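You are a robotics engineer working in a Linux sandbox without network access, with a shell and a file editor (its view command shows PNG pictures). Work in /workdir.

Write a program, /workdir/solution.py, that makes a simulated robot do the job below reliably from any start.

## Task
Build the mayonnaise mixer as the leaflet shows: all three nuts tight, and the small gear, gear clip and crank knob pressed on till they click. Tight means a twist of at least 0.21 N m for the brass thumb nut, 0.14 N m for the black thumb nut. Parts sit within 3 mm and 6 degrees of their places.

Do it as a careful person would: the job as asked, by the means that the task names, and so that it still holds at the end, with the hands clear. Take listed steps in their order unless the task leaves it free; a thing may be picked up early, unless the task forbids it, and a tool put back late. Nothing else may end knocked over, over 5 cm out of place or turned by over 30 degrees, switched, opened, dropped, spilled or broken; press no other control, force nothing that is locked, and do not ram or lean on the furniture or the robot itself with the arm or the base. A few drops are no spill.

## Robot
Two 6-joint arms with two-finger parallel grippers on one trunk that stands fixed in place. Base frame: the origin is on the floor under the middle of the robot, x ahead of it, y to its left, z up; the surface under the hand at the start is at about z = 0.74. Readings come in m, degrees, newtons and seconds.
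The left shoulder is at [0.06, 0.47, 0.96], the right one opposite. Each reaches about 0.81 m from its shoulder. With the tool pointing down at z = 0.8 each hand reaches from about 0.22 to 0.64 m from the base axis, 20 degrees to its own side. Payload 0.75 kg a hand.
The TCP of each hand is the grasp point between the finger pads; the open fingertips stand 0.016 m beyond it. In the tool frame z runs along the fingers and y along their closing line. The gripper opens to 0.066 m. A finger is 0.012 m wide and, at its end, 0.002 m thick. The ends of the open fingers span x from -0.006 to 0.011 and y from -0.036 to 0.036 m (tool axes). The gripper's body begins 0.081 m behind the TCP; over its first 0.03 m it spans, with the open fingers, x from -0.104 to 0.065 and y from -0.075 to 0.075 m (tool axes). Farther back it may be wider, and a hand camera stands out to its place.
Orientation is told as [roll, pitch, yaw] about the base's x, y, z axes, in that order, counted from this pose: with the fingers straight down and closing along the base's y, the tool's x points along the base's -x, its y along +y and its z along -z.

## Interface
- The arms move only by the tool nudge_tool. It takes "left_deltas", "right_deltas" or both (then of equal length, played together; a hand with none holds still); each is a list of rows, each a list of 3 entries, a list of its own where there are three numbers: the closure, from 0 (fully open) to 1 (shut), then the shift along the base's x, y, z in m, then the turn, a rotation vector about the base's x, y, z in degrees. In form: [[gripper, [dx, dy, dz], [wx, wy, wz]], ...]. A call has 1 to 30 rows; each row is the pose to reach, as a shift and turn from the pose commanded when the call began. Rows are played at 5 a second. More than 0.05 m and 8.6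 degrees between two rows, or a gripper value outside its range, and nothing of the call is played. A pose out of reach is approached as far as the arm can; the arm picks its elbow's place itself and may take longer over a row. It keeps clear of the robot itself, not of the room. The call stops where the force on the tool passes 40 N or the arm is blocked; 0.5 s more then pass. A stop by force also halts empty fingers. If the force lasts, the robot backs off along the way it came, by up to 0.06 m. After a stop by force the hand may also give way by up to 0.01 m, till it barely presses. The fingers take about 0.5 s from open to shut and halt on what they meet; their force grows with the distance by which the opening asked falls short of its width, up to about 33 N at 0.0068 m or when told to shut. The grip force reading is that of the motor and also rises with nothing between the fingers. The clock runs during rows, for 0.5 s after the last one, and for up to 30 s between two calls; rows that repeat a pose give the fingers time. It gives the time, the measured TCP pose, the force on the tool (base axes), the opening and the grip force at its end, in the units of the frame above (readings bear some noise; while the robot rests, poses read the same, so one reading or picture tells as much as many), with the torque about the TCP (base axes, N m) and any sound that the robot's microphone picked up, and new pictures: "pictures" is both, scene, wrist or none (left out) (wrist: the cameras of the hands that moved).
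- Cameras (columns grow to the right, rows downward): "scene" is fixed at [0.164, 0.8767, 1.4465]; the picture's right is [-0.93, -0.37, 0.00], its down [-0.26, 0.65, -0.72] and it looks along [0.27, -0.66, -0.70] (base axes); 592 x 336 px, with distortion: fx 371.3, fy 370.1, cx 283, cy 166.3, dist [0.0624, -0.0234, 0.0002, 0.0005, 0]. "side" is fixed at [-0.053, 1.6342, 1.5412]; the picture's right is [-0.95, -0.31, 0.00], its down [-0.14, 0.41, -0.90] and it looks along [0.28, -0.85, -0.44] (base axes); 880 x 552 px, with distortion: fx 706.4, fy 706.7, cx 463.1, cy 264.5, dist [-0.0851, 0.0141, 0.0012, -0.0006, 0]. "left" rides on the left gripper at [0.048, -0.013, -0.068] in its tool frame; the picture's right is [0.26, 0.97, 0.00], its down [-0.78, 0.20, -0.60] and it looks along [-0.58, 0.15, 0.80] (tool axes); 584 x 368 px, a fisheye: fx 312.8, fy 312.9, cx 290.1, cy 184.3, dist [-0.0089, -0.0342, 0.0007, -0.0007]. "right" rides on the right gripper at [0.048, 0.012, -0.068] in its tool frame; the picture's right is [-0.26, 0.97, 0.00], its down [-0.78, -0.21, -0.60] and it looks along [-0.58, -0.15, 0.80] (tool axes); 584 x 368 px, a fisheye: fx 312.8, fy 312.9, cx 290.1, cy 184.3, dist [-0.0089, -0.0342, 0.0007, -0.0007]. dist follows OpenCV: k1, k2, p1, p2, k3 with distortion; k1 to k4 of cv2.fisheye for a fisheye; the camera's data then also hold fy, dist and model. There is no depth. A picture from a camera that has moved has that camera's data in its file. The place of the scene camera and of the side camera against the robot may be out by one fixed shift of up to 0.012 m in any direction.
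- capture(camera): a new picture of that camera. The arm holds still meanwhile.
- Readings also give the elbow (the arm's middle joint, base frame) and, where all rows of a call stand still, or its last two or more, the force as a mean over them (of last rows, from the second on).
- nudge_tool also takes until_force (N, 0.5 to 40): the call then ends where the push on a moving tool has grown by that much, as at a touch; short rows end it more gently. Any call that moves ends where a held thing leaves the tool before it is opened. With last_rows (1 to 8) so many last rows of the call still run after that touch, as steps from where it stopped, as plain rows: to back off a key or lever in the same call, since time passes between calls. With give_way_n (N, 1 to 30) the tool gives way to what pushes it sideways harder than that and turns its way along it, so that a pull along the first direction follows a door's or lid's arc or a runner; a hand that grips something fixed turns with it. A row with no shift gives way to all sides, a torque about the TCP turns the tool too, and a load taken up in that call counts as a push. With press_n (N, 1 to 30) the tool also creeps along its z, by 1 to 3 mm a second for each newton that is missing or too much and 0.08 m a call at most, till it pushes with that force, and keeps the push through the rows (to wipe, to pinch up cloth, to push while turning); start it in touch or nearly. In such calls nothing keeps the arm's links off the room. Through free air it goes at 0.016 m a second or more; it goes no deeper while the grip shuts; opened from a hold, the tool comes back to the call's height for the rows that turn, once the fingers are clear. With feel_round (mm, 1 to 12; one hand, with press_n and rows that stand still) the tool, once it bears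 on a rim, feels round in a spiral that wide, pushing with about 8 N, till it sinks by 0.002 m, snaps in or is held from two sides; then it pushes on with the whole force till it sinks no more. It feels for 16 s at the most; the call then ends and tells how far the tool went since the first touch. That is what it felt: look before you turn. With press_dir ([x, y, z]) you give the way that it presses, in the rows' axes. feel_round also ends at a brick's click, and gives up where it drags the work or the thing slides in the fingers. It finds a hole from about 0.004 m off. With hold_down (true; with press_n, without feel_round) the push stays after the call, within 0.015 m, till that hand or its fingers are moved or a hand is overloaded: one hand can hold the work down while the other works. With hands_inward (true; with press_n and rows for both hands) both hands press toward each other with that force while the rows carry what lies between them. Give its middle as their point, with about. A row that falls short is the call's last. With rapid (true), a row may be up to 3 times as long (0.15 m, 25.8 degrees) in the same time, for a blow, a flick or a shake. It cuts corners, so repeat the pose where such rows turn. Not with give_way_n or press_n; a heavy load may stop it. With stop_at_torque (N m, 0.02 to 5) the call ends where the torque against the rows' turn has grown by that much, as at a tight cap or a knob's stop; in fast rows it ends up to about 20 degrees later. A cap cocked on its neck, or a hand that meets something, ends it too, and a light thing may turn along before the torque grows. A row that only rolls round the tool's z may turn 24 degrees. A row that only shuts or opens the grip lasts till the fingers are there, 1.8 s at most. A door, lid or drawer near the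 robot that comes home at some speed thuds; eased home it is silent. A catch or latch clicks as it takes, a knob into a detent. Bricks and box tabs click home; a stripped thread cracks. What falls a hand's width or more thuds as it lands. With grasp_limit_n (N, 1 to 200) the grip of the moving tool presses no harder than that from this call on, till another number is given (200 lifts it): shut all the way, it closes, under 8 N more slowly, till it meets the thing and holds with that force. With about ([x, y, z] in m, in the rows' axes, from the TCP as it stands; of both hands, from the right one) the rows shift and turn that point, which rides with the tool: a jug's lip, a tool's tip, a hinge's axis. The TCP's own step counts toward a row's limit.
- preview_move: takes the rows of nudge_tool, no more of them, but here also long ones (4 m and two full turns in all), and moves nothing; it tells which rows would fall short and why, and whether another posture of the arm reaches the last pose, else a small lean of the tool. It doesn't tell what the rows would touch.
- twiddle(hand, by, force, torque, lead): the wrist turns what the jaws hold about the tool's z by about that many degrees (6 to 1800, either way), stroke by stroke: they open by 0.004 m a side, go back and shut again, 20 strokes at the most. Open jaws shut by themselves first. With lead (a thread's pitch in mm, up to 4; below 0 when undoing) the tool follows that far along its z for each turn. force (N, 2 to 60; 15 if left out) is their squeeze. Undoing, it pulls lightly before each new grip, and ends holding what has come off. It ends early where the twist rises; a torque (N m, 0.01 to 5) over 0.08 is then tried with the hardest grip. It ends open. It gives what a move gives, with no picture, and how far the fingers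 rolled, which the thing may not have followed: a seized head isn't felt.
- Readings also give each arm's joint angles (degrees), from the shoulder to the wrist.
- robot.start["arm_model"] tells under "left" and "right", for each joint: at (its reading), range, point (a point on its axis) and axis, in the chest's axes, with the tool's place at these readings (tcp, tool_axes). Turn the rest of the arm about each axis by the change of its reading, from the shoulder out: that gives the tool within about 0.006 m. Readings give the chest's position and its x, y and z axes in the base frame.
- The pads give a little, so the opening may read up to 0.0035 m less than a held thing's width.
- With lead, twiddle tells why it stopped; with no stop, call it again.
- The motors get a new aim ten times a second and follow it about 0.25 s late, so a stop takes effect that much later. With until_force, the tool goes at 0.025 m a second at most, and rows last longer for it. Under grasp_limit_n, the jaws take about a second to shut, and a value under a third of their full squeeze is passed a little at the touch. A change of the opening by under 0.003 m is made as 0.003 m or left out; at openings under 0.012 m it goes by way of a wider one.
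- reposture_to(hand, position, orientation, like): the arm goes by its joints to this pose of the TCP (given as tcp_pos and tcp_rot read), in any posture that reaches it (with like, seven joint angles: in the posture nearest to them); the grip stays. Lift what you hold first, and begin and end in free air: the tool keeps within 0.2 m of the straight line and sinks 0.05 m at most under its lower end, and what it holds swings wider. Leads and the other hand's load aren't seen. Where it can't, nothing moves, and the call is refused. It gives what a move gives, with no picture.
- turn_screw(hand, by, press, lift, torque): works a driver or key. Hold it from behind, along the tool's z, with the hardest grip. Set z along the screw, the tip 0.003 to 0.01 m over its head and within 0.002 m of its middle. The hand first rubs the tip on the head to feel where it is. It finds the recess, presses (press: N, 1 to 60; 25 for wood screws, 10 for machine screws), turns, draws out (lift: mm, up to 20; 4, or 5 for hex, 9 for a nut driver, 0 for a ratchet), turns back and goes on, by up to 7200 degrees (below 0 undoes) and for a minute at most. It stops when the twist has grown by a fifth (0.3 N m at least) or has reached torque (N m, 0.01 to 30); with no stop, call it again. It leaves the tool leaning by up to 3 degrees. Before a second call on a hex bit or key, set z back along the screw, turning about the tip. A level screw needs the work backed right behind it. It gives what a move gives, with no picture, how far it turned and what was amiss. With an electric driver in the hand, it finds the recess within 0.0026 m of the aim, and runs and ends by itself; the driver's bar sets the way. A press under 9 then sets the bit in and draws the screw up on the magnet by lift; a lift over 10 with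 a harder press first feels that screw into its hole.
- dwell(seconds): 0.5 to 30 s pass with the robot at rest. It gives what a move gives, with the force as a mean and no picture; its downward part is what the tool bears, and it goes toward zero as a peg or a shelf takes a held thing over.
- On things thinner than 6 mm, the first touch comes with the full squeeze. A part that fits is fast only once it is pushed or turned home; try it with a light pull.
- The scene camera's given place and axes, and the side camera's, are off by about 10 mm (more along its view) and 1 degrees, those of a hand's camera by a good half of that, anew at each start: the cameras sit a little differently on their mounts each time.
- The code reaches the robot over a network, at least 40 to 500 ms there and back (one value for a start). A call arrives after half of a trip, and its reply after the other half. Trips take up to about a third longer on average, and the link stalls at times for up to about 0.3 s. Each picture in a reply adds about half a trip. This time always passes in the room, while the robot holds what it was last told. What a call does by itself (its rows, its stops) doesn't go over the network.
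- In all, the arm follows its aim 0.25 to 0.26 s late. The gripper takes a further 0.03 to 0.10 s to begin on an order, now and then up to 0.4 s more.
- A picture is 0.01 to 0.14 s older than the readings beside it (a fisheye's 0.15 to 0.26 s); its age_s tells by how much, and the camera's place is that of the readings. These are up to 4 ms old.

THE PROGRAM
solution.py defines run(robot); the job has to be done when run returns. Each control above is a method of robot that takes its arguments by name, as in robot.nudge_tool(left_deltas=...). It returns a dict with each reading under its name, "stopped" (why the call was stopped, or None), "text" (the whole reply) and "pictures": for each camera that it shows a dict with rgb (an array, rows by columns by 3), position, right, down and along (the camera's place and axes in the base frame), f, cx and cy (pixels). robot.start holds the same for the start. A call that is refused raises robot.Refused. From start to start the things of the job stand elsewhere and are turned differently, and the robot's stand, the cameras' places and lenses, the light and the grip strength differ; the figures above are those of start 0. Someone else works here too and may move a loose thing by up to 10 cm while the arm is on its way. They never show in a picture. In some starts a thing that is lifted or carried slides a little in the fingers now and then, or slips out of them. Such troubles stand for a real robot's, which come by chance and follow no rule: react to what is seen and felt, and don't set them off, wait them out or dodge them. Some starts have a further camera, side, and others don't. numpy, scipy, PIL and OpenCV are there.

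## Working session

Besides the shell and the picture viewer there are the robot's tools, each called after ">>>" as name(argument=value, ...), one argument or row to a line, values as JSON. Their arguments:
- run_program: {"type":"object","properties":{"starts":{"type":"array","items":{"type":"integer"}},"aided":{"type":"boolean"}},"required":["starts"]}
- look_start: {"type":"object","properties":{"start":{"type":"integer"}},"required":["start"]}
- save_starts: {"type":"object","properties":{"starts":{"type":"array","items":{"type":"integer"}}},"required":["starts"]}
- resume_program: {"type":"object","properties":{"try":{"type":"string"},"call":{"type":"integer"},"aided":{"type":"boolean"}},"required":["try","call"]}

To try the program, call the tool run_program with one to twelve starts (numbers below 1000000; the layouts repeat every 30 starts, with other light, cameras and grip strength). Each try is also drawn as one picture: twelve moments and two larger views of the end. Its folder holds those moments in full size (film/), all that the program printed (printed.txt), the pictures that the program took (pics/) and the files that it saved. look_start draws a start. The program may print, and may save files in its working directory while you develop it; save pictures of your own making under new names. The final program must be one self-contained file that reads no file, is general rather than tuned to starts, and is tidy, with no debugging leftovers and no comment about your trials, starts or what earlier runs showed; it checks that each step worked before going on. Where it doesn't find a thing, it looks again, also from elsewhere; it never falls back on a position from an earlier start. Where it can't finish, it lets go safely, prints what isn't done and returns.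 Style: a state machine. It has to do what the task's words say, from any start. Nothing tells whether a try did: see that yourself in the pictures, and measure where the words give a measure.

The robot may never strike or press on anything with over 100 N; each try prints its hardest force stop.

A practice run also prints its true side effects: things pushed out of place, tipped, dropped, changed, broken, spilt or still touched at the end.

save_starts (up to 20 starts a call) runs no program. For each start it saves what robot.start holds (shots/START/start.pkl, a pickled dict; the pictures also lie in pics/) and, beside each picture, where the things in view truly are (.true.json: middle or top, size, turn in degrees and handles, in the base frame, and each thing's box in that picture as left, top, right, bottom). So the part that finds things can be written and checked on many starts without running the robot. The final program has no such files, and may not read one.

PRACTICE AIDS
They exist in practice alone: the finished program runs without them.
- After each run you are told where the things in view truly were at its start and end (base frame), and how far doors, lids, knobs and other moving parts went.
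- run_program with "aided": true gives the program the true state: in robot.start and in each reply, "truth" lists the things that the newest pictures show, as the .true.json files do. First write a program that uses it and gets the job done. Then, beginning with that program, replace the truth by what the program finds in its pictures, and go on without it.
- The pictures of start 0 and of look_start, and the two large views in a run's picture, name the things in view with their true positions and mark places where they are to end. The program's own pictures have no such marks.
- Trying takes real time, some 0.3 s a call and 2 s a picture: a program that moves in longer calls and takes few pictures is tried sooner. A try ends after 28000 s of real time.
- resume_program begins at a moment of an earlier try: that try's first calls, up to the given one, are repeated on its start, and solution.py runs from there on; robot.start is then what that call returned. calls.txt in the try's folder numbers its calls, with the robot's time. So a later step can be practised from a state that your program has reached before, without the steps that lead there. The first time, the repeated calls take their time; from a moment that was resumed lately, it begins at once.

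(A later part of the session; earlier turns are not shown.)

```bash
cd /workdir; cat src/35_parts.py
```

```text
# ----------------------------------------------------------------------------
# The parts: how they look, where the fingers may take them, and where they go.
# ----------------------------------------------------------------------------
@dataclass
class Grip:
    pose: np.ndarray    # of the tool, in the part's frame
    touch: np.ndarray    # the point between the pads, in the part's frame
    lean: float
    width: float
    opening: float
    cost: float


def grips(touch, width, ways=(0,), most_lean=60, cost=0.0, depths=(10, 6, 3), slacks=(14, 7), floor=-99.0):
    """The ways to take a part at one spot: closing across each of these ways, leaning, more or less deep, but
    with no corner of the fingertips under the floor."""
    found = []
    for lean in (lean for a in (0, 10, *range(20, 149, 8)) if a <= most_lean for lean in {a, -a}):
        sin, cos = abs(np.sin(np.radians(lean))), max(np.cos(np.radians(lean)), 0.01)
        deepest = (touch[2] - floor - 7.5 * sin) / cos
        for depth in sorted({min(depth, deepest) for depth in depths if deepest > 1}):
            found += [Grip(pose(touch) @ spin(2, way) @ spin(1, 180 + lean) @ shift(x=-1.5, z=depth - FINGERTIP), np.array(touch, float),
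                           lean, width, min(width + slack, FULL_OPENING), cost + (lean / 55) ** 2 + 3 / (depth + 1) + 4 / slack)
                      for way in ways for slack in slacks]
    return found


class Part:
    """A kind of part. Its frame has z along its axis, from its lower end. Its tint is the logarithm of red and of
    blue over green, and its period is the turn that leaves it the same. It is looked for at its tilts, after a fall
    at its tumbles too, and it may be put down at its rests."""

    def __init__(self, name, shape, grips, tint=None, period=0.0, tilts=(0,), tumbles=(), rests=(0,)):
        self.name, self.shape, self.grips, self.tint, self.period = name, shape, grips, tint, period
        self.tilts, self.tumbles, self.rests = tilts, tumbles, rests
        low, high = shape.skin.min(0), shape.skin.max(0)
        self.size = norm(high - low)
        points = np.column_stack(grid(*np.linspace(low, high, 24).T))
        core = points[shape.distance(points, opaque=True) < -1.2]
        self.middle, self.core = core.mean(0), core[::1 + len(core) // 150]
        self.spins = spin(2, np.arange(0, 360, period or 15))


def base():
    by_post = [grip for at in POSTS[:2] for z in (40, 60, 80)
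               for grip in grips((*at, z), 17.4, range(0, 360, 20), 92, z / 30, (9,), (20,)) if abs(grip.lean) > 40]
    return Part('base', BASE, by_post, period=360)


def jar():
    s = Shape(3).circle(55.2, 74.5).circle(51.2, 74.5).circle(51.2, 3.2).circle(55.2, 0, weight=0.5).line((0, 0, 0), (0, 0, 74), 55.2)
    s.tube(55.2, 0, 75, bore=51.2, opaque=False).tube(55.2, 0, 3.2, opaque=False)
    s.spacing = 1
    s.rod(9.05, 3.2, 25.3).circle(9.05, 25.3).circle(6.1, 25.3).circle(9.05, 3.2, weight=0.5)
    return Part('jar', s, grips((53.2, 0, 62), 4, (90, 270), 52, depths=(12,), slacks=(20,)))


def beater():
    s = Shape(1).rod(3.75, 76.9, 109.5).circle(2.75, 111).rod(3.75, 0, 57.6, weight=0.4).tube(2.75, 109, 111)
    s.rod(6.8, 57.6, 76.9).circle(6.8, 76.9).circle(6.8, 57.6, weight=0.5).tube(36, 5, 52, opaque=False)
    s.spacing = 2.5
    for T in spin(2, np.arange(6) * 60):
        for a, b in (((6, 0, 59.9), (33.2, 0, 49.7)), ((35.2, 0, 44.7), (35.2, 0, 8.4)), ((32.2, 0, 5.4), (22, 0, 5.4))):
            s.line(*apply(T, [a, b]), 0.9, weight=0.5)
    return Part('beater', s, grips((0, 0, 70), 13.6, (0, 15, 30, 45), depths=(7,), slacks=(16,)), period=60, tumbles=(9,))


def collar():
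    s = Shape(2.5).circle(58.2, 13.4).circle(44.1, 13.4).circle(58.2, 6.9).circle(44.1, 0, weight=0.6).circle(49, 0, weight=0.5)
    s.tube(58.2, 6.9, 13.4, bore=44.1).tube(49, 0, 8, bore=44.1)
    return Part('collar', s, grips((51.1, 0, 10), 14.1, (90, 270), 52, depths=(8, 4)), (0.48, -0.53), tilts=(0, 11))


def deck():
    corners = [(-45.1, -100.2), (12.1, -100.2), (12.1, -22.1), (114.2, -22.1), (114.2, 22.1), (12.1, 22.1), (12.1, 100.2), (-45.1, 100.2)]
    s = Shape(2.5).outline(corners, 9.8).outline(corners, 0, weight=0.4).box(-45.1, 12.1, -100.2, 100.2, 0, 9.8).box(7, 114.2, -22.1, 22.1, 0, 9.8)
    s.spacing = 1.2
    for side in (1, -1):
        s.circle(8, 9.8, (-15, side * 85)).circle(15, 9.8, (-28, side * 24)).circle(8.65, 9.8, (-28, side * 24))
    s.circle(8, 9.8)
    for x, top in ((33.1, 28), (93.8, 42)):
        s.rod(3.85, 9.8, top - 1, (x, 0)).circle(3.15, top, (x, 0), weight=0.5)
    across_bar = [grip for y in (38, -38) for grip in grips((-16.5, y, 5), 57.2, (90, 270), 52, 0.5, (9,), (14,))]
    return Part('deck', s, grips((26, 0, 5), 44.2, (0, 180), 52, depths=(9,)) + across_bar, (0.04, -0.11), period=360)


def nut(name, r, tint, tilts):
    s = Shape(1).circle(r, 15).circle(r, 5.5).rod(r, 5.5, 15).circle(4.35, 15, weight=3)
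    s.rod(8.5, 0, 5.5, weight=0.5).circle(8.5, 0, weight=0.5).circle(4.35, 0, weight=1.5)
    return Part(name, s, grips((0, 0, 10.5), 2 * r, most_lean=140, depths=(7, 3.5), floor=2), tint,
                tilts=tilts, tumbles=(23, 40, 90, 180), rests=(0, 90))


def small_gear():
    s = Shape(1).teeth(10, 9.6, 15, 10, 2.2, 0.6).rod(8.4, 10, 20.2).circle(8.4, 20.2)
    by_hub = grips((0, 0, 17.5), 16.8, (0, 18), 44, depths=(6,), slacks=(16, 8), floor=11.3)
    by_teeth = grips((0, 0, 7.5), 28.8, (0,), 36, 0.5, depths=(6,), floor=1.3)
    from_aside = [grip for grip in grips((0, 0, 5), 28.8, most_lean=148, cost=3.0, depths=(7,)) if abs(grip.lean) > 40]
    return Part('small gear', s, by_hub + by_teeth + from_aside, GREY, 36, (0, 20, 39), (90, 123, 180), (0, 90))


def middle_gear():
    s = Shape(1.3).teeth(16, 17, 22.3, 9.7, 2.1, 0.56).circle(4.35, 9.7, weight=2)
    return Part('middle gear', s, grips((0, 0, 7.5), 44, (0, 11.25), depths=(6,), floor=1.3), (-0.45, 0.48), 22.5, (0, 10, 21, 33))


def clip():
    s = Shape(0.8).rod(8.5, 0, 11.8).circle(8.5, 0).circle(8.5, 11.8).circle(6.5, 13.9).tube(6.5, 11, 13.9).circle(4, 0, weight=0.5)
    return Part('clip', s, grips((0, 0, 8.5), 17, depths=(7,), floor=1.5) + grips((0, 0, 7), 17, most_lean=140, cost=1.0, depths=(5,)),
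                GREY, tumbles=(90, 180), rests=(0, 90))


def large_gear():
    s = Shape(2).teeth(32, 37.5, 42.4, 10, 2.1, 0.6)
    s.spacing = 1
    s.rod(11.8, 10, 22).circle(11.8, 22).circle(11.8, 10, weight=0.5).circle(4.4, 22).add(PIN)
    return Part('large gear', s, grips((0, 0, 19), 23.6, range(0, 360, 15), depths=(7,), slacks=(12,), floor=11.3), (1.2, -0.13), 360, (0, 12))


def knob():
    s = Shape(1).rod(8.5, 0, 30).line((0, 0, 30), (0, 0, 36), 8.5, end_radius=11.5).rod(11.5, 36, 49.5).tube(8.5, 29, 37)
    s.circle(8.5, 0).circle(5.5, 0).circle(11.5, 36, weight=0.5).circle(9.8, 49.5, radius=1.7).tube(9.8, 49, 50).tube(9.8, 49, 51.2, opaque=False)
    return Part('knob', s, grips((0, 0, 42), 23, most_lean=140) + grips((0, 0, 21), 17, most_lean=132, cost=0.3, depths=(6, 3)),
                (0.25, -0.39), tilts=(0, 85), tumbles=(70, 100, 180), rests=(0, 85))


def dripper(name, tint):
    s = Shape(1.3).rod(14.9, 11.1, 53.6).circle(14.9, 53.6).circle(11.5, 53.6).circle(14.9, 11.1).rod(4.9, 0, 11.1).circle(4.9, 0)
    return Part(name, s, grips((0, 0, 42), 29.8, most_lean=140, depths=(11, 7, 3.5)) + grips((0, 0, 26), 29.8, most_lean=124, cost=0.3, depths=(9,)),
                tint, tilts=(0, 90), tumbles=(70, 110, 180), rests=(0, 90))


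def needle():
    s = Shape(1).rod(2.2, 1, 46.5, weight=0.35).rod(7.8, 46.5, 58.1).circle(7.8, 46.5).circle(7.8, 58.1, weight=0.7)
    s.circle(5.9, 60.1, weight=0.7).tube(5.9, 57, 60.1).circle(1.5, 0, weight=3).circle(2.2, 0.8, weight=3).tube(1.5, 0, 1)
    by_shaft = [grip for z in (15, 26, 37) for grip in grips((0, 0, z), 4.4, most_lean=140, cost=5.0, depths=(0.09 * z + 1,), slacks=(10,))]
    return Part('needle', s, grips((0, 0, 53), 15.6, most_lean=140, depths=(6, 4, 2)) + by_shaft, GREY,
                tilts=(0, 70, 83, 96, 109, 180), rests=(83, 120))


def leaflet():
    """The leaflet on its easel, with the lines that are printed on it."""
    def at(y, up):
        return up * 0.5, y, up * 0.866
    s = Shape(5).hull([at(y, up) for y in (211, -211) for up in (0, 305)] + [(170, 211, 0), (170, -211, 0)])
    for y, low, high, weight in ((211, 3, 305, 0.5), (-211, 3, 305, 0.5), (120, 12, 276, 0.5), (39, 12, 276, 0.5), (-108, 17, 78, 4), (-177, 17, 78, 4)):
        s.line(at(y, low), at(y, high), weight=weight)
    for up, left, right, weight in ((3, 211, -211, 1), (100, 201, -201, 0.5), (17, -108, -177, 4), (78, -108, -177, 4)):
        s.line(at(left, up), at(right, up), weight=weight)
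    board = Part('leaflet', s, [], period=360)
    board.middle, board.size = np.array(at(-142, 48)), 180
    return board


CRANK_PIN, GREY = (29.1, 0), (0.01, 0.0)
PIN = Shape(0.7).rod(3.95, 10, 21.3, CRANK_PIN).circle(3.95, 21.3, CRANK_PIN).circle(3.95, 10, CRANK_PIN).circle(2.9, 22.5, CRANK_PIN)
PARTS = {part.name: part for part in (
    base(), jar(), beater(), collar(), deck(), nut('brass nut', 14.7, (0.28, -1.08), (0, 23, 40, 57, 73, 90)),
    small_gear(), middle_gear(), clip(), large_gear(), nut('black nut', 13.3, GREY, (0,)), knob(),
    dripper('oil dripper', (0.25, -1.5)), dripper('lemon dripper', (-0.55, -0.91)), needle())}
LEAFLET = leaflet()
```

```bash
cd /workdir; sed -n 700,760p src/80_assembly.py; cat dev/m1.py; cat dev/held_test.py; cat dev/sub.py; ls runs | tail -30 | tr '\n' ' '
```

```text
        """Puts down what the hand holds."""
        scene, hand, part = self.scene, self.hand, self.thing and self.thing.part
        if hand.load and holding(hand, self.grip):
            poses = np.concatenate([resting_poses(part, tilt, scene.hiders() + scene.clutter).reshape(-1, 4, 4) for tilt in part.rests or part.tilts])
            self.goal = poses[access(hand, poses @ inv(hand.load[1]), self.grip.opening, LIFT, scene.obstacles()).argmin()]
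            back_off(hand)
            self.put_down()
        elif hand.closure == 1:
            hand.load = None
            work_fingers(hand, self.grip.opening)
            back_off(hand)
        return self.finish

    def finish(self):
        park(self.hand, self.scene.obstacles())


def run(robot):
    try:
        job = Assembly(robot)
    except Trouble as trouble:
        print(f'Nothing is done: {trouble}.')
        return
    job.run(job.get_ready)
    left = [thing.part.name for thing in job.scene.things if not thing.done]
    print('Not done: ' + ', '.join(left) + '.' if left else 'The mixer is built.')
MOST_SETBACKS=6
_give_up=Assembly.give_up
def give_up(s):
    note('SKIPPED',s.step.part.name); _give_up(s); s.step.done=True; SKIPPED.append(s.step.part.name)
    if s.step.pose is None: s.step.pose=s.step.place
    return s.choose_part if LOG.t<3300 else s.finish
Assembly.give_up=give_up; SKIPPED=[]
def main(robot):
    job,state=begin(robot)
    for _ in range(5):
        try: job.run(state); break
        except Exception: note('CRASH',_tb.format_exc()); print(_tb.format_exc()[-300:]); state=job.give_up
    left=[t.part.name for t in job.scene.things if not t.done]+SKIPPED
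    print('Not done:',left) if left else print('built'); note('END',left)
exec(open('/workdir/dev/lib.py').read())
VERBOSE=False
D=pickle.load(open('/workdir/held.pkl','rb'))
class H: pass
def replay(r,held=None):
    v=getview(r['run'],r['d']); h=H(); h.view=lambda:v; part=PARTS[r['name']]; h.load=part.shape,r['held'] if held is None else held; h.mount=r['d']['mount']; h.tool=r['tool']; h.opening=r['d']['opening']; h.closure=1
    try: measure_load(h,part,Grip(**r['grip']))
    except (Trouble,AttributeError): pass
    return h.load[1]
def err(r,held):
    part=PARTS[r['name']]; T=r['tool']@held; c=(part.shape.skin.min(0)+part.shape.skin.max(0))/2
    return inv(r['tool'])[:3,:3]@(apply(T,c)-r['centre']), angle(T[:3,2],Z)-r['tilt']
if __name__=='__main__':
    names=sys.argv[1:] or [n for n in PARTS]
    for name in names:
        rows=[]; last=None
        for r in D:
            if r['name']!=name or (r['pulled'] and 'TILT' not in os.environ): continue
            prior=r['held'] if r['first'] or last is None or last[0]!=r['run'] else last[1]
            got=replay(r,prior); last=r['run'],got
            (p0,t0),(p1,t1)=err(r,prior),err(r,got); rows.append(np.r_[p0,t0,p1,t1,r['first']])
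            if norm(p1)>4.5 or abs(t1)>5: print('  ',r['run'],r['d']['n'],r['first'],'lean',r['grip']['lean'],r['grip']['touch'],'prior',p0.round(1),round(t0,1),'fit',p1.round(1),round(t1,1),'true tilt',r['tilt'])
        if rows:
            R=np.array(rows); F=R[R[:,8]==1]; print(name,len(R),'first prior rms',np.sqrt((F[:,:4]**2).mean(0)).round(1),'first fit',np.sqrt((F[:,4:8]**2).mean(0)).round(1),'all fit mean',R[:,4:8].mean(0).round(1),'sd',R[:,4:8].std(0).round(1))
def sub(f,a,b,cnt=1):
    f='/workdir/src/'+[n for n in __import__('os').listdir('/workdir/src') if n.startswith(f)][0] if len(f)==2 else f
    s=open(f).read(); assert a in s,(f,a); open(f,'w').write(s.replace(a,b,cnt))
024_start58 024_start59 024_start60 024_start61 024_start62 024_start63 024_start67 024_start85 024_start87 025_start84 025_start91 025_start97 026_start64 026_start65 026_start66 026_start68 026_start69 026_start70 026_start71 026_start72 026_start73 026_start74 026_start76 026_start81 028_start128 028_start158 028_start38 028_start68 028_start8 028_start98 
```

```bash
cd /workdir; cat src/40_arm.py
```

```text
# ----------------------------------------------------------------------------
# The arms: kinematics, their errors as the pictures show them, and moves that allow for the joints' friction.
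# ----------------------------------------------------------------------------
SIDE = {'left': 1, 'right': -1}
UPPER_ARM, FOREARM, HAND, CRANK = np.hypot(300, 60), 300.0, 200.0, np.degrees(np.arctan2(60, 300))
FLANGE = spin(1, 90)
LOWEST, HIGHEST = np.array([-120, -80, 27, -165, 14, -170]), np.array([120, 66, 160, 165, 122, 170])
PLAY = np.array([0.29, 0.07, 0.18, 0.12, 0.13, 0.25])    # how far a joint trails its command,
DRAG = np.array([0, 0.08, 0.057, 0, 0, 0])    # and how much further for the weight that it bears
SAG = np.array([0, 0.145, 0.096, 0.3, 0.3, 0])
STIFFNESS = np.array([1.6, 5.3, 4.3, 1.5, 1.6, 0.54])    # N m for each degree


def joint_frames(q):
    """The frames after each of the six joints, and the tool's, from the shoulder."""
    frames = [spin(2, q[..., 0])]
    frames.append(frames[-1] @ spin(1, q[..., 1] + CRANK))
    frames.append(frames[-1] @ shift(z=UPPER_ARM) @ spin(1, q[..., 2] - CRANK - 90))
    frames.append(frames[-1] @ shift(x=FOREARM) @ spin(0, q[..., 3]))
    frames.append(frames[-1] @ spin(1, q[..., 4]))
    frames.append(frames[-1] @ spin(0, q[..., 5]))
    return frames + [frames[-1] @ shift(x=HAND) @ FLANGE]


def joints_for(T):
    """The joint angles for tool poses told from the shoulder. Out of reach, the elbow comes out straight."""
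    way = apply(T, -HAND * Z)
    far = np.clip(np.linalg.norm(way, axis=-1), 50, UPPER_ARM + FOREARM - 1e-6)
    bend = 180 - np.degrees(np.arccos((UPPER_ARM ** 2 + FOREARM ** 2 - far ** 2) / (2 * UPPER_ARM * FOREARM)))
    lift = np.degrees(np.arccos((UPPER_ARM ** 2 + far ** 2 - FOREARM ** 2) / (2 * UPPER_ARM * far)))
    arm = [heading(way), angle(way, Z) - lift - CRANK, bend + CRANK]
    M = inv(spin(2, arm[0]) @ spin(1, arm[1] + arm[2] - 90)) @ T @ inv(FLANGE)
    wrist = [np.arctan2(M[..., 1, 0], -M[..., 2, 0]), np.arccos(np.clip(M[..., 0, 0], -1, 1)), np.arctan2(M[..., 0, 1], M[..., 0, 2])]
    return np.stack(arm + [np.degrees(a) for a in wrist], -1)


def jacobian(q, point=(0, 0, 0)):
    """For a degree of each joint: the shift of a point that rides with the tool, and the turn."""
    frames = np.array(joint_frames(q))
    axes = frames[np.arange(6), :3, (2, 1, 1, 0, 1, 0)]
    return np.column_stack([np.radians(np.cross(axes, apply(frames[6], point) - frames[:6, :3, 3])), axes]).T


def command_for(q, side):
    """The command that brings the joints to q from that side."""
    lever = jacobian(q, (0, 0, -160))[2]
    return q + SAG * lever + side * (PLAY + DRAG * np.abs(lever))


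class Hand:
    def __init__(self, robot, name, origin):
        self.robot, self.name = robot, name
        self.shoulder = 1000 * (np.array(robot.start['chest position']) + robot.start['arm_model'][name]['point'][1])
        self.clicks = 0    # how many have been heard
        self.read(robot.start)
        self.told_mount = inv(pose(self.shoulder) @ joint_frames(self.reading)[-1]) @ View(robot.start['pictures'][name]).pose
        # The shoulder's place, the joints' offsets, and the shift and turn of the camera on its mount.
        self.expected = np.r_[self.shoulder - origin, np.zeros(12)]
        self.doubt = np.array([25, 25, 15, 2, 2, 2, 3, 3, 3, 5, 5, 5, 0.5, 0.5, 0.5])
        self.errors = self.expected.copy()
        self.sightings = []
        self.side = np.zeros(6)    # the way that each joint last went
        self.lead = command_for(self.joints, self.side) - self.joints    # how far its command is ahead of it
        self.closure = 0.0
        self.load = None    # the shape in the fingers, and its pose in the tool frame
        self.cast = np.zeros(2)

    def read(self, reply):
        self.reply = reply
        axes = Rotation.from_euler('xyz', reply[self.name + '_tcp_rot'], degrees=True).as_matrix() @ np.diag([-1, 1, -1])
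        T = pose(1000 * np.array(reply[self.name + '_tcp_pos']) - self.shoulder, axes)
        sign = -SIDE[self.name]
        q = np.delete(reply[self.name + '_joint angles'], 2) * (sign, 1, 1, sign, 1, sign)
        J = jacobian(q)
        self.reading = q + np.linalg.solve(J.T @ J + np.eye(6), J.T @ twist(T, joint_frames(q)[-1]))
        self.opening, self.squeeze = 1000 * reply[self.name + '_opening'], reply[self.name + '_grasp_force']
        self.clicks += any(word in str(reply.get('heard')) for word in ('snap', 'click'))

    @property
    def joints(self):
        return self.reading + self.errors[3:9]

    @property
    def mount(self):
        return pose(self.errors[9:12]) @ turn(self.errors[12:], self.told_mount[:3, 3]) @ self.told_mount

    @property
    def tool(self):
        return self.tool_at(self.joints)

    def tool_at(self, q):
        return pose(self.errors[:3]) @ joint_frames(q)[-1]

    def joints_for(self, T):
        return joints_for(pose(-self.errors[:3]) @ T)

    def margin(self, q):
        """How many degrees the joints have to spare; below zero where the arm can't take that posture."""
        q = q - self.errors[3:9] * (1, 1, 0, 1, 1, 1)
        spare = np.minimum(q - LOWEST, HIGHEST - q)
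        spare[..., 2] -= max(self.errors[5], 0)
        return spare.min(-1)

    def learn(self):
        """Finds the errors that best explain where the camera was seen to be."""
        trust = np.ones(len(self.sightings))
        for _ in range(4):
            normal = np.diag(self.doubt ** -2.0)
            pull = normal @ (self.expected - self.errors)
            for k, (reading, camera, spread) in enumerate(self.sightings):
                q, mount = reading + self.errors[3:9], self.mount
                tool = self.tool_at(q)
                J = np.column_stack([np.eye(6, 3), jacobian(q, mount[:3, 3]), np.kron(np.eye(2), tool[:3, :3])])
                miss, weight = twist(camera, tool @ mount), np.linalg.inv(spread)
                normal += trust[k] * J.T @ weight @ J
                pull += trust[k] * J.T @ weight @ miss
                trust[k] = 1 / (1 + miss @ weight @ miss / 25) if _ else 1
            self.errors = self.errors + np.linalg.solve(normal, pull)

    def follow(self, path, rest=0, push=0.0, touching=False, **options):
        """Goes through the joint angles of the path, leading each joint by its play and by the push. In free air,
        where the arm comes to rest tells how far off its command is. Gives the last reply."""
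        begin = here = self.joints
        side, aims = self.side, [here + self.lead]
        for q, extra in zip(path, np.broadcast_to(push, np.shape(path))):
            goes = np.abs(q - here) > 0.04
            here, side = np.where(goes, q, here), np.where(goes, np.sign(q - here), side)
            aims.append(command_for(here, side) + extra)
        poses = list(joint_frames(np.array(aims) - self.errors[3:9])[-1])
        rows = poses[:1]
        for A, B in zip(poses, poses[1:]):
            count = int(np.ceil(max(np.divide(gap(A, B), (49, 8.4))) / (3 if options.get('rapid') else 1) + 1e-9))
            rows += [blend(A, B, (k + 1) / count) for k in range(count)]
        rows += rows[-1:] * rest
        while len(rows) > 1:
            last = len(rows) <= 31
            count = len(rows) - 1 if last else min(30, len(rows) - 5)
            self.nudge([twist(T, rows[0]) for T in rows[1:count + 1]], **{k: v for k, v in options.items() if last or k != 'pictures'})
            if self.reply['stopped'] or self.fell_short:
                self.forget_command()
                return self.reply
            rows = rows[count:]
        trust = 0.0 if touching else 0.6 if np.abs(here - begin).max() < 8 else 1.0
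        self.side, self.lead = side, aims[-1] + trust * (command_for(self.joints, side) - aims[-1]) - self.joints
        return self.reply

    def forget_command(self):
        self.side = np.zeros(6)
        self.lead = command_for(self.joints, self.side) - self.joints

    def nudge(self, steps, **options):
        rows = [[self.closure, [float(a) / 1000 for a in step[:3]], [float(a) for a in step[3:]]] for step in steps]
        before = self.reading
        self.read(self.robot.nudge_tool(**{self.name + '_deltas': rows}, **options))
        self.lead = self.lead + before - self.reading
        return self.reply

    @property
    def fell_short(self):
        return any('out of reach' in key for key in self.reply)

    def set_opening(self, width):
        self.closure = float(np.clip(1 - width / FULL_OPENING, 0, 1))

    def swing_through(self, corners, speed=1.0, **options):
        """Goes by the joints through these postures, starting and ending gently."""
        corners = np.array([self.joints, *corners])
        fine = np.concatenate([np.linspace(a, b, 12, endpoint=False) for a, b in zip(corners, corners[1:])] + [corners[-1:]])
        poses = self.tool_at(fine)
        steps = twist(poses[1:], poses[:-1])
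        cost = np.maximum(np.linalg.norm(steps[:, :3], axis=1) / 38, np.linalg.norm(steps[:, 3:], axis=1) / 7.5) / speed
        done = np.r_[0, np.cumsum(cost + 1e-6)]
        pace = np.ones(int(np.ceil(done[-1] + 1.2)))
        pace[[0, -1]] = 0.4
        marks = np.cumsum(pace) / pace.sum() * done[-1]
        return self.follow(np.column_stack([np.interp(marks, done, joint) for joint in fine.T]), **options)

    def straight_to(self, T, step=12.0, **options):
        begin = self.tool
        count = int(np.ceil(max(np.divide(gap(begin, T), (step, 4))) + 1e-9))
        return self.follow(self.joints_for(np.array([blend(begin, T, (k + 1) / count) for k in range(count)])), **options)

    def wrist_step(self, point, aside, roll=(0, 0, 0)):
        """The joints' steps that shift a point of the tool a little sideways, by the light wrist joints mostly."""
        weights = np.array([1, 1, 0.3, 0.4, 0.4, 1.5])
        J = weights[:, None] * jacobian(self.joints, point)
        goal = weights * np.concatenate([aside, np.broadcast_to(roll, np.shape(aside))], -1)
        return goal @ J @ np.linalg.inv(J.T @ J + np.diag([300, 3000, 600, 0.1, 0.1, 0.1]))

    def steer(self, T, point, step=3.0, **options):
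        """Takes a point of the tool to where the pose T has it. The wrist makes up for a small miss sideways."""
        miss = twist(T @ pose(point), self.tool @ pose(point))
        if norm(miss[:2]) > 3.5 or norm(miss[3:]) > 2:
            return self.straight_to(T, step, **options)
        aside = self.wrist_step(point, miss[:3] * (1, 1, 0), miss[3:])
        fall = miss[2] - jacobian(self.joints, point)[2] @ aside
        shares = np.linspace(0, 1, 2 + int(abs(fall) / step))[1:]
        return self.follow(self.joints_for(shift(z=shares * fall * (abs(fall) > 0.7)) @ self.tool) + aside, **options)

    def settle(self, T, point, within=0.7, tries=3, height=1.8):
        """Steers till the point is that near its place, sideways and in height."""
        for _ in range(tries):
            miss = apply(T, point) - apply(self.tool, point)
            if norm(miss[:2]) < within and abs(miss[2]) < height:
                break
            self.steer(shift(z=-miss[2] * (abs(miss[2]) < height)) @ T, point)

    def pushing(self, force, point):
        """How far the joints' commands have to lead for a point of the tool to push with that force."""
        return np.degrees(force @ jacobian(self.joints, point)[:3]) / 1000 / STIFFNESS

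    def view(self):
        """The hand camera's picture where the hand is, with the camera's true pose."""
        if self.name not in self.reply.get('pictures', ()):
            self.reply = {**self.reply, 'pictures': self.robot.capture(camera=self.name)['pictures']}
        view = View(self.reply['pictures'][self.name])
        view.hand, view.pose, view.cast = self, self.tool @ self.mount, self.cast
        view.blockers = [(finger_shape(self.opening), inv(self.mount))]
        if self.load:
            view.blockers.append((self.load[0], inv(self.mount) @ self.load[1]))
        return view
```

```bash
cd /workdir; cat dev/t2.py | head -40; echo ------; cat dev/t3.py | head -40; echo -----; cat dev/lib.py; grep -n "^def \|^class \|    def " src/30_shapes.py src/50_planning.py src/20_vision.py
```

```text
__name__='x'
exec(open('/workdir/dev/held_test.py').read())
def cands(r,held,sd):
    view=getview(r['run'],r['d']); view.pose=r['d']['mount']; grip=Grip(**r['grip']); down,touch=-r['tool'][2,:3]*(1,0,1),apply(held,grip.touch)
    out=[]
    for a in (0,3.5,7):
        for b in (0,-7,7,-15,15):
            f=fit_shape([view],PARTS[r['name']].shape,pose(a*down)@turn(b*Y,touch)@held,[1.5,0.4,1.5,1.0,sd,1.5],10,pivot=grip.touch,axes=held[:3,:3].T)
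            t=twist(f.pose@pose(grip.touch),held@pose(grip.touch)); out.append((f.score,a,b,norm(t[:3]),norm(t[3:]),*err(r,f.pose)[0],err(r,f.pose)[1],f.count))
    return np.array(out)
R=[r for r in D if r['first'] and r['run'] not in('026_start68',)]
k=int(sys.argv[1])
res=[(r['name'],r['run'],r['d']['n'],r['pulled'],np.r_[err(r,r['held'])[0],err(r,r['held'])[1]],cands(r,r['held'],(4,2)[k])) for r in R]
pickle.dump(res,open(f'/tmp/c{k}.pkl','wb'))
------
import pickle,numpy as np
np.set_printoptions(precision=2,suppress=True,linewidth=170)
for k in (0,1):
  res=pickle.load(open(f'/tmp/c{k}.pkl','rb'))
  for label,pen in (('old',lambda c:0.04*((c[:,1]!=0)|(c[:,2]!=0))),('new',lambda c:0.008*c[:,3]+0.005*c[:,4]),('new2',lambda c:0.012*c[:,3]+0.012*c[:,4]),('new3',lambda c:0.006*c[:,3]+0.012*c[:,4]+0.02*((c[:,1]!=0)|(c[:,2]!=0)))):
    out={}
    for name,run,n,pulled,p,c in res:
        s=c[:,0]-pen(c); b=c[s.argmax()]; e=b[5:9] if s.max()>0.3 else p
        good=run[:3]=='026' and not pulled or name in('jar','beater','collar','deck','brass nut')
        out.setdefault(name,[]).append((abs(e[3]),np.hypot(e[0],e[2]) if good else np.nan,abs(p[3]),np.hypot(p[0],p[2]) if good else np.nan))
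    if k==0 and label=='old': print('prior   ',' '.join(f"{n[:6]} {np.sqrt(np.nanmean(np.array(o)[:,2]**2)):.1f}/{np.sqrt(np.nanmean(np.array(o)[:,3]**2)):.1f}" for n,o in out.items()))
    print(k,f'{label:5}',' '.join(f"{n[:6]} {np.sqrt(np.nanmean(np.array(o)[:,0]**2)):.1f}/{np.sqrt(np.nanmean(np.array(o)[:,1]**2)):.1f}" for n,o in out.items()),'| bad tilt',sum((np.array(o)[:,0]>4.5).sum() for o in out.values()))
-----
import glob,pickle,json,sys,os,time
for _f in sorted(glob.glob('/workdir/src/[0-9]*.py')): exec(compile(open(_f).read(),_f,'exec'),globals())
exec(open('/workdir/dev/harness.py').read())
def note(*a): print(*[round(float(x),2) if isinstance(x,(float,np.floating)) else x for x in a]) if VERBOSE else None
VERBOSE=True
sys.path.insert(0,'/workdir/dev')
from mont import mont
np.set_printoptions(precision=2,suppress=True,linewidth=170)
def loadlog(run): return pickle.load(open(f'/workdir/runs/{run}/log.pkl','rb'))
def getview(run,d):
    p=dict(d['lens']); fs=glob.glob(f"/workdir/runs/{run}/my/{d['n']:03d}_{d['cam']}.png"); p['rgb']=cv2.imread(fs[0])[:,:,::-1].copy()
    v=View(p); v.pose=d['pose']; v.blockers=[(finger_shape(d['opening']),inv(d['mount']))]; v.d=d; v.cast=d.get('cast',v.cast); v.n=d['n']; v.run=run
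    return v
def getviews(run,f=lambda d:True):
    ds={(d['n'],d['cam']):d for d in loadlog(run)['views']}
    return [getview(run,d) for d in ds.values() if f(d)]
def ortho(v,x0,x1,y0,y1,z,k=4,T=None):
    xs=np.arange(x1,x0,-1/k); ys=np.arange(y1,y0,-1/k)
    P=np.stack(np.broadcast_arrays(xs[:,None],ys[None,:],z),-1).astype(float)
    if T is not None: P=apply(T,P)
    uv=v.project(P).astype(np.float32)
    im=cv2.remap(np.ascontiguousarray(v.rgb[:,:,::-1]),uv[...,0],uv[...,1],cv2.INTER_CUBIC)
    st=20 if x1-x0>100 else 10
    for x in np.arange(np.ceil(x0/st)*st,x1,st):
        r=int((x1-x)*k); cv2.line(im,(0,r),(12,r),(0,255,255)); cv2.putText(im,f'{x:.0f}',(14,r+4),0,0.4,(0,255,255),1)
        for y in np.arange(np.ceil(y0/st)*st,y1,st): cv2.circle(im,(int((y1-y)*k),r),1,(255,0,255),-1)
    for y in np.arange(np.ceil(y0/st)*st,y1,st):
        c=int((y1-y)*k); cv2.line(im,(c,0),(c,12),(0,255,255)); cv2.putText(im,f'{y:.0f}',(c-12,24),0,0.4,(0,255,255),1)
    return im
def draw(v,items,k=3,crop=None,others=(),rot=False,gain=1,label=None):
    im=cv2.resize(np.ascontiguousarray(v.rgb[:,:,::-1]),None,fx=k,fy=k,interpolation=cv2.INTER_CUBIC)
    if gain!=1: im=(255*(im/255.)**(1/gain)).astype(np.uint8)
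    cols=[(255,0,255),(0,255,0),(0,255,255),(255,255,0),(0,0,255)]
    for j,(s,T) in enumerate(items):
        i,P,uv,n=seen_edges(v,s,T,others)
        for u in uv: cv2.circle(im,tuple(np.round(((u+.5)*k-.5)*16).astype(int)),int(0.8*16),cols[j%5],-1,cv2.LINE_AA,4)
    if crop is not None:
        (cx,cy),w,h=crop
        im=cv2.getRectSubPix(im,(int(w*k),int(h*k)),(float(int(cx*k)),float(int(cy*k))))
    im=im[::-1,::-1].copy() if rot else im
    if label is not None: cv2.putText(im,str(label),(3,14),0,0.45,(0,255,255),1)
    return im
def virtual(v,T,half,px=300,items=(),gain=1,label=None,up=None,ticks=False):
    """pinhole re-rendering aimed at T's origin with T's z up in the picture; half = half width in mm"""
    eye=v.pose[:3,3]; c=T[:3,3]; a=unit(c-eye); up=T[:3,2] if up is None else up
    r=unit(np.cross(a,up)); d=np.cross(a,r); g=(np.arange(px)+.5)/px*2*half-half
    P=c+g[None,:,None]*r+g[:,None,None]*d; uv=v.project(P).astype(np.float32)
    im=cv2.remap(np.ascontiguousarray(v.rgb[:,:,::-1]),uv[...,0],uv[...,1],cv2.INTER_CUBIC)
    if gain!=1: im=(255*(im/255.)**(1/gain)).astype(np.uint8)
    def pix(W):
        W=W-eye; W=W*(norm(c-eye)/(W@a))[:,None]; return (np.column_stack([W@r,W@d])+half)/(2*half)*px-.5
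    cols=[(255,0,255),(0,255,0),(0,255,255),(255,255,0),(0,0,255)]
    for j,(s,S) in enumerate(items):
        i,Q,_,n=seen_edges(v,s,S)
        for u in pix(apply(S,Q)): cv2.circle(im,tuple(np.round(u*16).astype(int)),int(0.7*16),cols[j%5],-1,cv2.LINE_AA,4)
    if ticks:
        zs=np.arange(-60,121,5.)
        for z,u in zip(zs,pix(c+zs[:,None]*up)):
            cv2.line(im,(0,int(u[1])),(10 if z%10==0 else 5,int(u[1])),(0,255,255))
            if z%10==0: cv2.putText(im,f'{z:.0f}',(12,int(u[1])+4),0,0.35,(0,255,255),1)
        for x,u in zip(zs,pix(c+zs[:,None]*r)): cv2.line(im,(int(u[0]),px),(int(u[0]),px-(16 if x==0 else 10 if x%10==0 else 5)),(0,255,255))
    if label is not None: cv2.putText(im,str(label),(40,14),0,0.45,(0,255,255),1)
    return im
def show(ims,cols=3,out='/workdir/v/a.png'): mont(ims,out,1,cols,0)
def bundle(obs,poses,doubt,make,par,sig,widths=(8,5,3,2,2,2),centres=None,verbose=True):
    """obs: (view,pose index,arg,others); make(par,arg)->Shape; sig: prior sd of the free parameters"""
    free=list(sig); par=dict(par); p0=dict(par); poses=[T.copy() for T in poses]; centres=centres or [T.copy() for T in poses]
    nf=len(free); N=nf+6*len(poses); doubt=np.broadcast_to(np.array(doubt,float),(len(poses),6))
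    for width in widths:
        rows=[]; cache={}
        for v,j,arg,oth in obs:
            key=repr(arg)
            if key not in cache:
                s=make(par,arg); alt=[]
                for k in free:
                    for e in (1e-3,-1e-3):
                        a=make({**par,k:par[k]+e},arg)
                        if len(a.edges)==len(s.edges): break
                    alt.append((a,e))
                cache[key]=(s,alt)
            s,alt=cache[key]; T=poses[j]
            i,P,uv,n=seen_edges(v,s,T,oth)
            if len(i)<8: rows.append(None); continue
            eye=apply(inv(T),v.pose[:3,3])
            J=[((v.project(apply(T,a.contour(eye)[i]))-uv)*n).sum(1)/e if not np.array_equal(a.edges,s.edges) else np.zeros(len(i)) for a,e in alt]
            J+=[((v.project(apply(nudged(T,st,np.zeros(3)),P))-uv)*n).sum(1)/.01 for st in .01*np.eye(6)]
            o,c=edges_across(v,uv,n,np.ceil(width+1))
            rows.append((np.r_[np.arange(nf),nf+6*j+np.arange(6)],np.array(J).T,o,c,s.edges[i,7]*min(1,300/len(i))))
        pr=np.r_[[1/sig[k]**2 for k in free],(1/np.square(doubt+1e-3)).ravel()]
        so=np.r_[[par[k]-p0[k] for k in free],np.concatenate([np.r_[(inv(C)@T)[:3,3],turn_of(inv(C)@T)] for C,T in zip(centres,poses)])]
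        x=np.zeros(N)
        for sg in np.geomspace(width/2,max(width/4.5,.45),5):
            H=np.diag(pr); b=-pr*(so+x)
            for r in rows:
                if r is None: continue
                ix,J,o,c,w=r; m=o-(J@x[ix])[:,None]; l=c*np.exp(-.5*(m/sg)**2); t=l.sum(1); tr=w/(t+.25)/sg**2
                H[np.ix_(ix,ix)]+=(J*(tr*t)[:,None]).T@J; b[ix]+=J.T@(tr*(l*m).sum(1))
            x+=np.linalg.solve(H,b)
        for a,k in enumerate(free): par[k]+=x[a]
        poses=[nudged(T,x[nf+6*j:nf+6*j+6],np.zeros(3)) for j,T in enumerate(poses)]
    sc=np.array([0 if r is None else ((np.minimum(1.6*r[3],1)*np.exp(-.5*((r[2]-(r[1]@x[r[0]])[:,None])/.8)**2)).max(1)@r[4]/r[4].sum()) for r in rows])
    sd=np.sqrt(np.diag(np.linalg.inv(H)))
    if verbose: print(' '.join(f'{k}={par[k]:.2f}({sd[a]:.2f})' for a,k in enumerate(free))); print('scores',np.percentile(sc,[0,10,50,90]))
    return par,poses,sc
def shot(s): return pickle.load(open(f'/workdir/shots/{s}/start.pkl','rb'))
def shot_truth(s):
    return json.load(open(f'/workdir/shots/{s}/pics/000_scene.true.json'))['things']
def true_origin(s):
    for f in glob.glob(f'/workdir/shots/{s%30}/pics/*.true.json'):
        for t in json.load(open(f))['things']:
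            if t['name']=='gear deck': return np.array([round((t['centre'][0]*1000-40-15)/50)*50+15,round((t['centre'][1]*1000+250+2)/50)*50-2,752.])
class FakeRobot:
    Refused=Exception
    def __init__(s,n): s.start=shot(n)
def plot(rows,names,scale,out='/workdir/v/a.png',W=1700,H=140):
    """rows: list of lists of series"""
    im=np.full((H*len(rows),W,3),255,np.uint8)
    for j,ser in enumerate(rows):
        y0=H//2+H*j; k=H/4/np.broadcast_to(scale,len(rows))[j]; cv2.line(im,(0,y0),(W,y0),(170,170,170)); cv2.putText(im,f'{names[j]} (grid {H/4/k:g})',(2,y0-H//2+14),0,.5,(0,0,0))
        for dd in(-1,1): cv2.line(im,(0,y0+H//4*dd),(W,y0+H//4*dd),(225,225,225))
        for a,c in zip(ser,((0,0,255),(255,0,0),(0,160,0),(0,160,255))):
            P=np.column_stack([10+np.arange(len(a))*(W-20)/len(a),y0-k*np.asarray(a)]).astype(np.int32); cv2.polylines(im,[P],False,c,1,cv2.LINE_AA)
            for p in P: cv2.circle(im,tuple(map(int,p)),2,c,-1)
    cv2.imwrite(out,im)
def ck(run,state,name,k=0):
    ls=[l for l in open(f'/workdir/runs/{run}/log.txt') if f'STATE {state} {name}' in l]
    job=restore(f'/workdir/runs/{run}/ck/{ls[k][1:].split()[0]}.pkl')[0]; job.n=int(ls[k][1:].split()[0]); return job
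_restore=restore
def restore(path):
    got=_restore(path); job=got[0] if isinstance(got,tuple) else got; sc=job.scene
    if sc.things[0].part.name!='base':
        base=kit()[0]
        for t in sc.things: t.parent=t.parent or base; t.stops=0
        sc.things.insert(0,base); sc.base,sc.deck=base,sc.named('deck'); sc.mixer_lost=False; job.pulls=0
    if not hasattr(sc,'home'): sc.home=PARTS['base'].middle.copy(); sc.slid=np.zeros(3)
    return got
src/30_shapes.py:9:def finger_shape(opening):
src/30_shapes.py:13:        def at(x, y, z):
src/30_shapes.py:25:def gripper_points(opening):
src/30_shapes.py:38:def base_shape():
src/30_shapes.py:51:def tray_shape():
src/30_shapes.py:58:def stand_shapes():
src/30_shapes.py:66:def upright(*shapes):
src/50_planning.py:9:class Trouble(Exception):
src/50_planning.py:13:def distances(points, obstacles, far):
src/50_planning.py:26:def clearance(poses, points, obstacles, far=60.0):
src/50_planning.py:32:def moving_points(hand):
src/50_planning.py:39:def routes(hand, q):
src/50_planning.py:51:def travel(hand, q, obstacles, room=20.0, **options):
src/50_planning.py:72:def lookouts(hand, point, distance, obstacles, room=15.0):
src/50_planning.py:83:def effort(hand, q, begin=None):
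src/50_planning.py:88:def look_from(hand, q, obstacles):
src/50_planning.py:93:def access(hand, tools, opening, rise, obstacles, care=1.0):
src/50_planning.py:109:def grip_costs(hand, grips, poses, rise, obstacles, care=1.0):
src/50_planning.py:121:class Hold:
src/50_planning.py:129:def holds(hands, part, poses, rise, obstacles, care=1.0, extra=0.0):
src/50_planning.py:135:def choice_of(options):
src/50_planning.py:144:def resting_poses(part, tilt, things):
src/50_planning.py:155:def plan_stopover(part, takes, gives, things, obstacles):
src/50_planning.py:158:    def costs_at(poses, hold):
src/20_vision.py:4:class View:
src/20_vision.py:7:    def __init__(self, picture):
src/20_vision.py:22:    def reduced(self, factor):
src/20_vision.py:30:    def project(self, points):
src/20_vision.py:44:    def rays(self, pixels):
src/20_vision.py:55:    def at_height(self, pixels, z):
src/20_vision.py:59:    def inside(self, pixels, margin=3):
src/20_vision.py:65:    def sample(self, pixels, image=None):
src/20_vision.py:72:class Shape:
src/20_vision.py:75:    def __init__(self, spacing=1.5):
src/20_vision.py:82:    def curve(self, points, tangents, radius=0.0, weight=1.0):
src/20_vision.py:89:    def line(self, a, b, radius=0.0, weight=1.0, end_radius=None):
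src/20_vision.py:97:    def outline(self, corners, z, radius=0.0, weight=1.0):
src/20_vision.py:102:    def circle(self, r, z, at=(0, 0), radius=0.0, weight=1.0):
src/20_vision.py:107:    def tube(self, r, z0, z1, at=(0, 0), bore=0.0, opaque=True):
src/20_vision.py:113:    def rod(self, r, z0, z1, at=(0, 0), bore=0.0, weight=1.0):
src/20_vision.py:116:    def teeth(self, count, root, tip, height, foot=2.1, point=0.45):
src/20_vision.py:124:    def hull(self, corners):
src/20_vision.py:129:    def box(self, x0, x1, y0, y1, z0, z1):
src/20_vision.py:132:    def add(self, other, T=np.eye(4)):
src/20_vision.py:143:    def contour(self, eye):
src/20_vision.py:152:    def hides(self, points, eye, skin=0.25):
src/20_vision.py:172:    def distance(self, points, opaque=False):
src/20_vision.py:185:def hidden_in(view, points, others=()):
src/20_vision.py:195:def in_the_way(views, shape, T, others):
src/20_vision.py:197:    def ball(shape, T):
src/20_vision.py:204:def seen_edges(view, shape, T, others=()):
src/20_vision.py:216:def edges_across(view, pixels, normals, reach):
src/20_vision.py:233:class Fit:
src/20_vision.py:240:def nudged(T, step, pivot):
src/20_vision.py:244:def fit_shape(views, shape, guess, doubt, reach=6.0, others=(), start=None, pivot=(0, 0, 0), axes=np.eye(3)):
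src/20_vision.py:284:def edge_maps(view):
src/20_vision.py:298:def match_map(view, shape, T, radius, others=()):
src/20_vision.py:314:def slide_shape(view, shape, T, radius):
```

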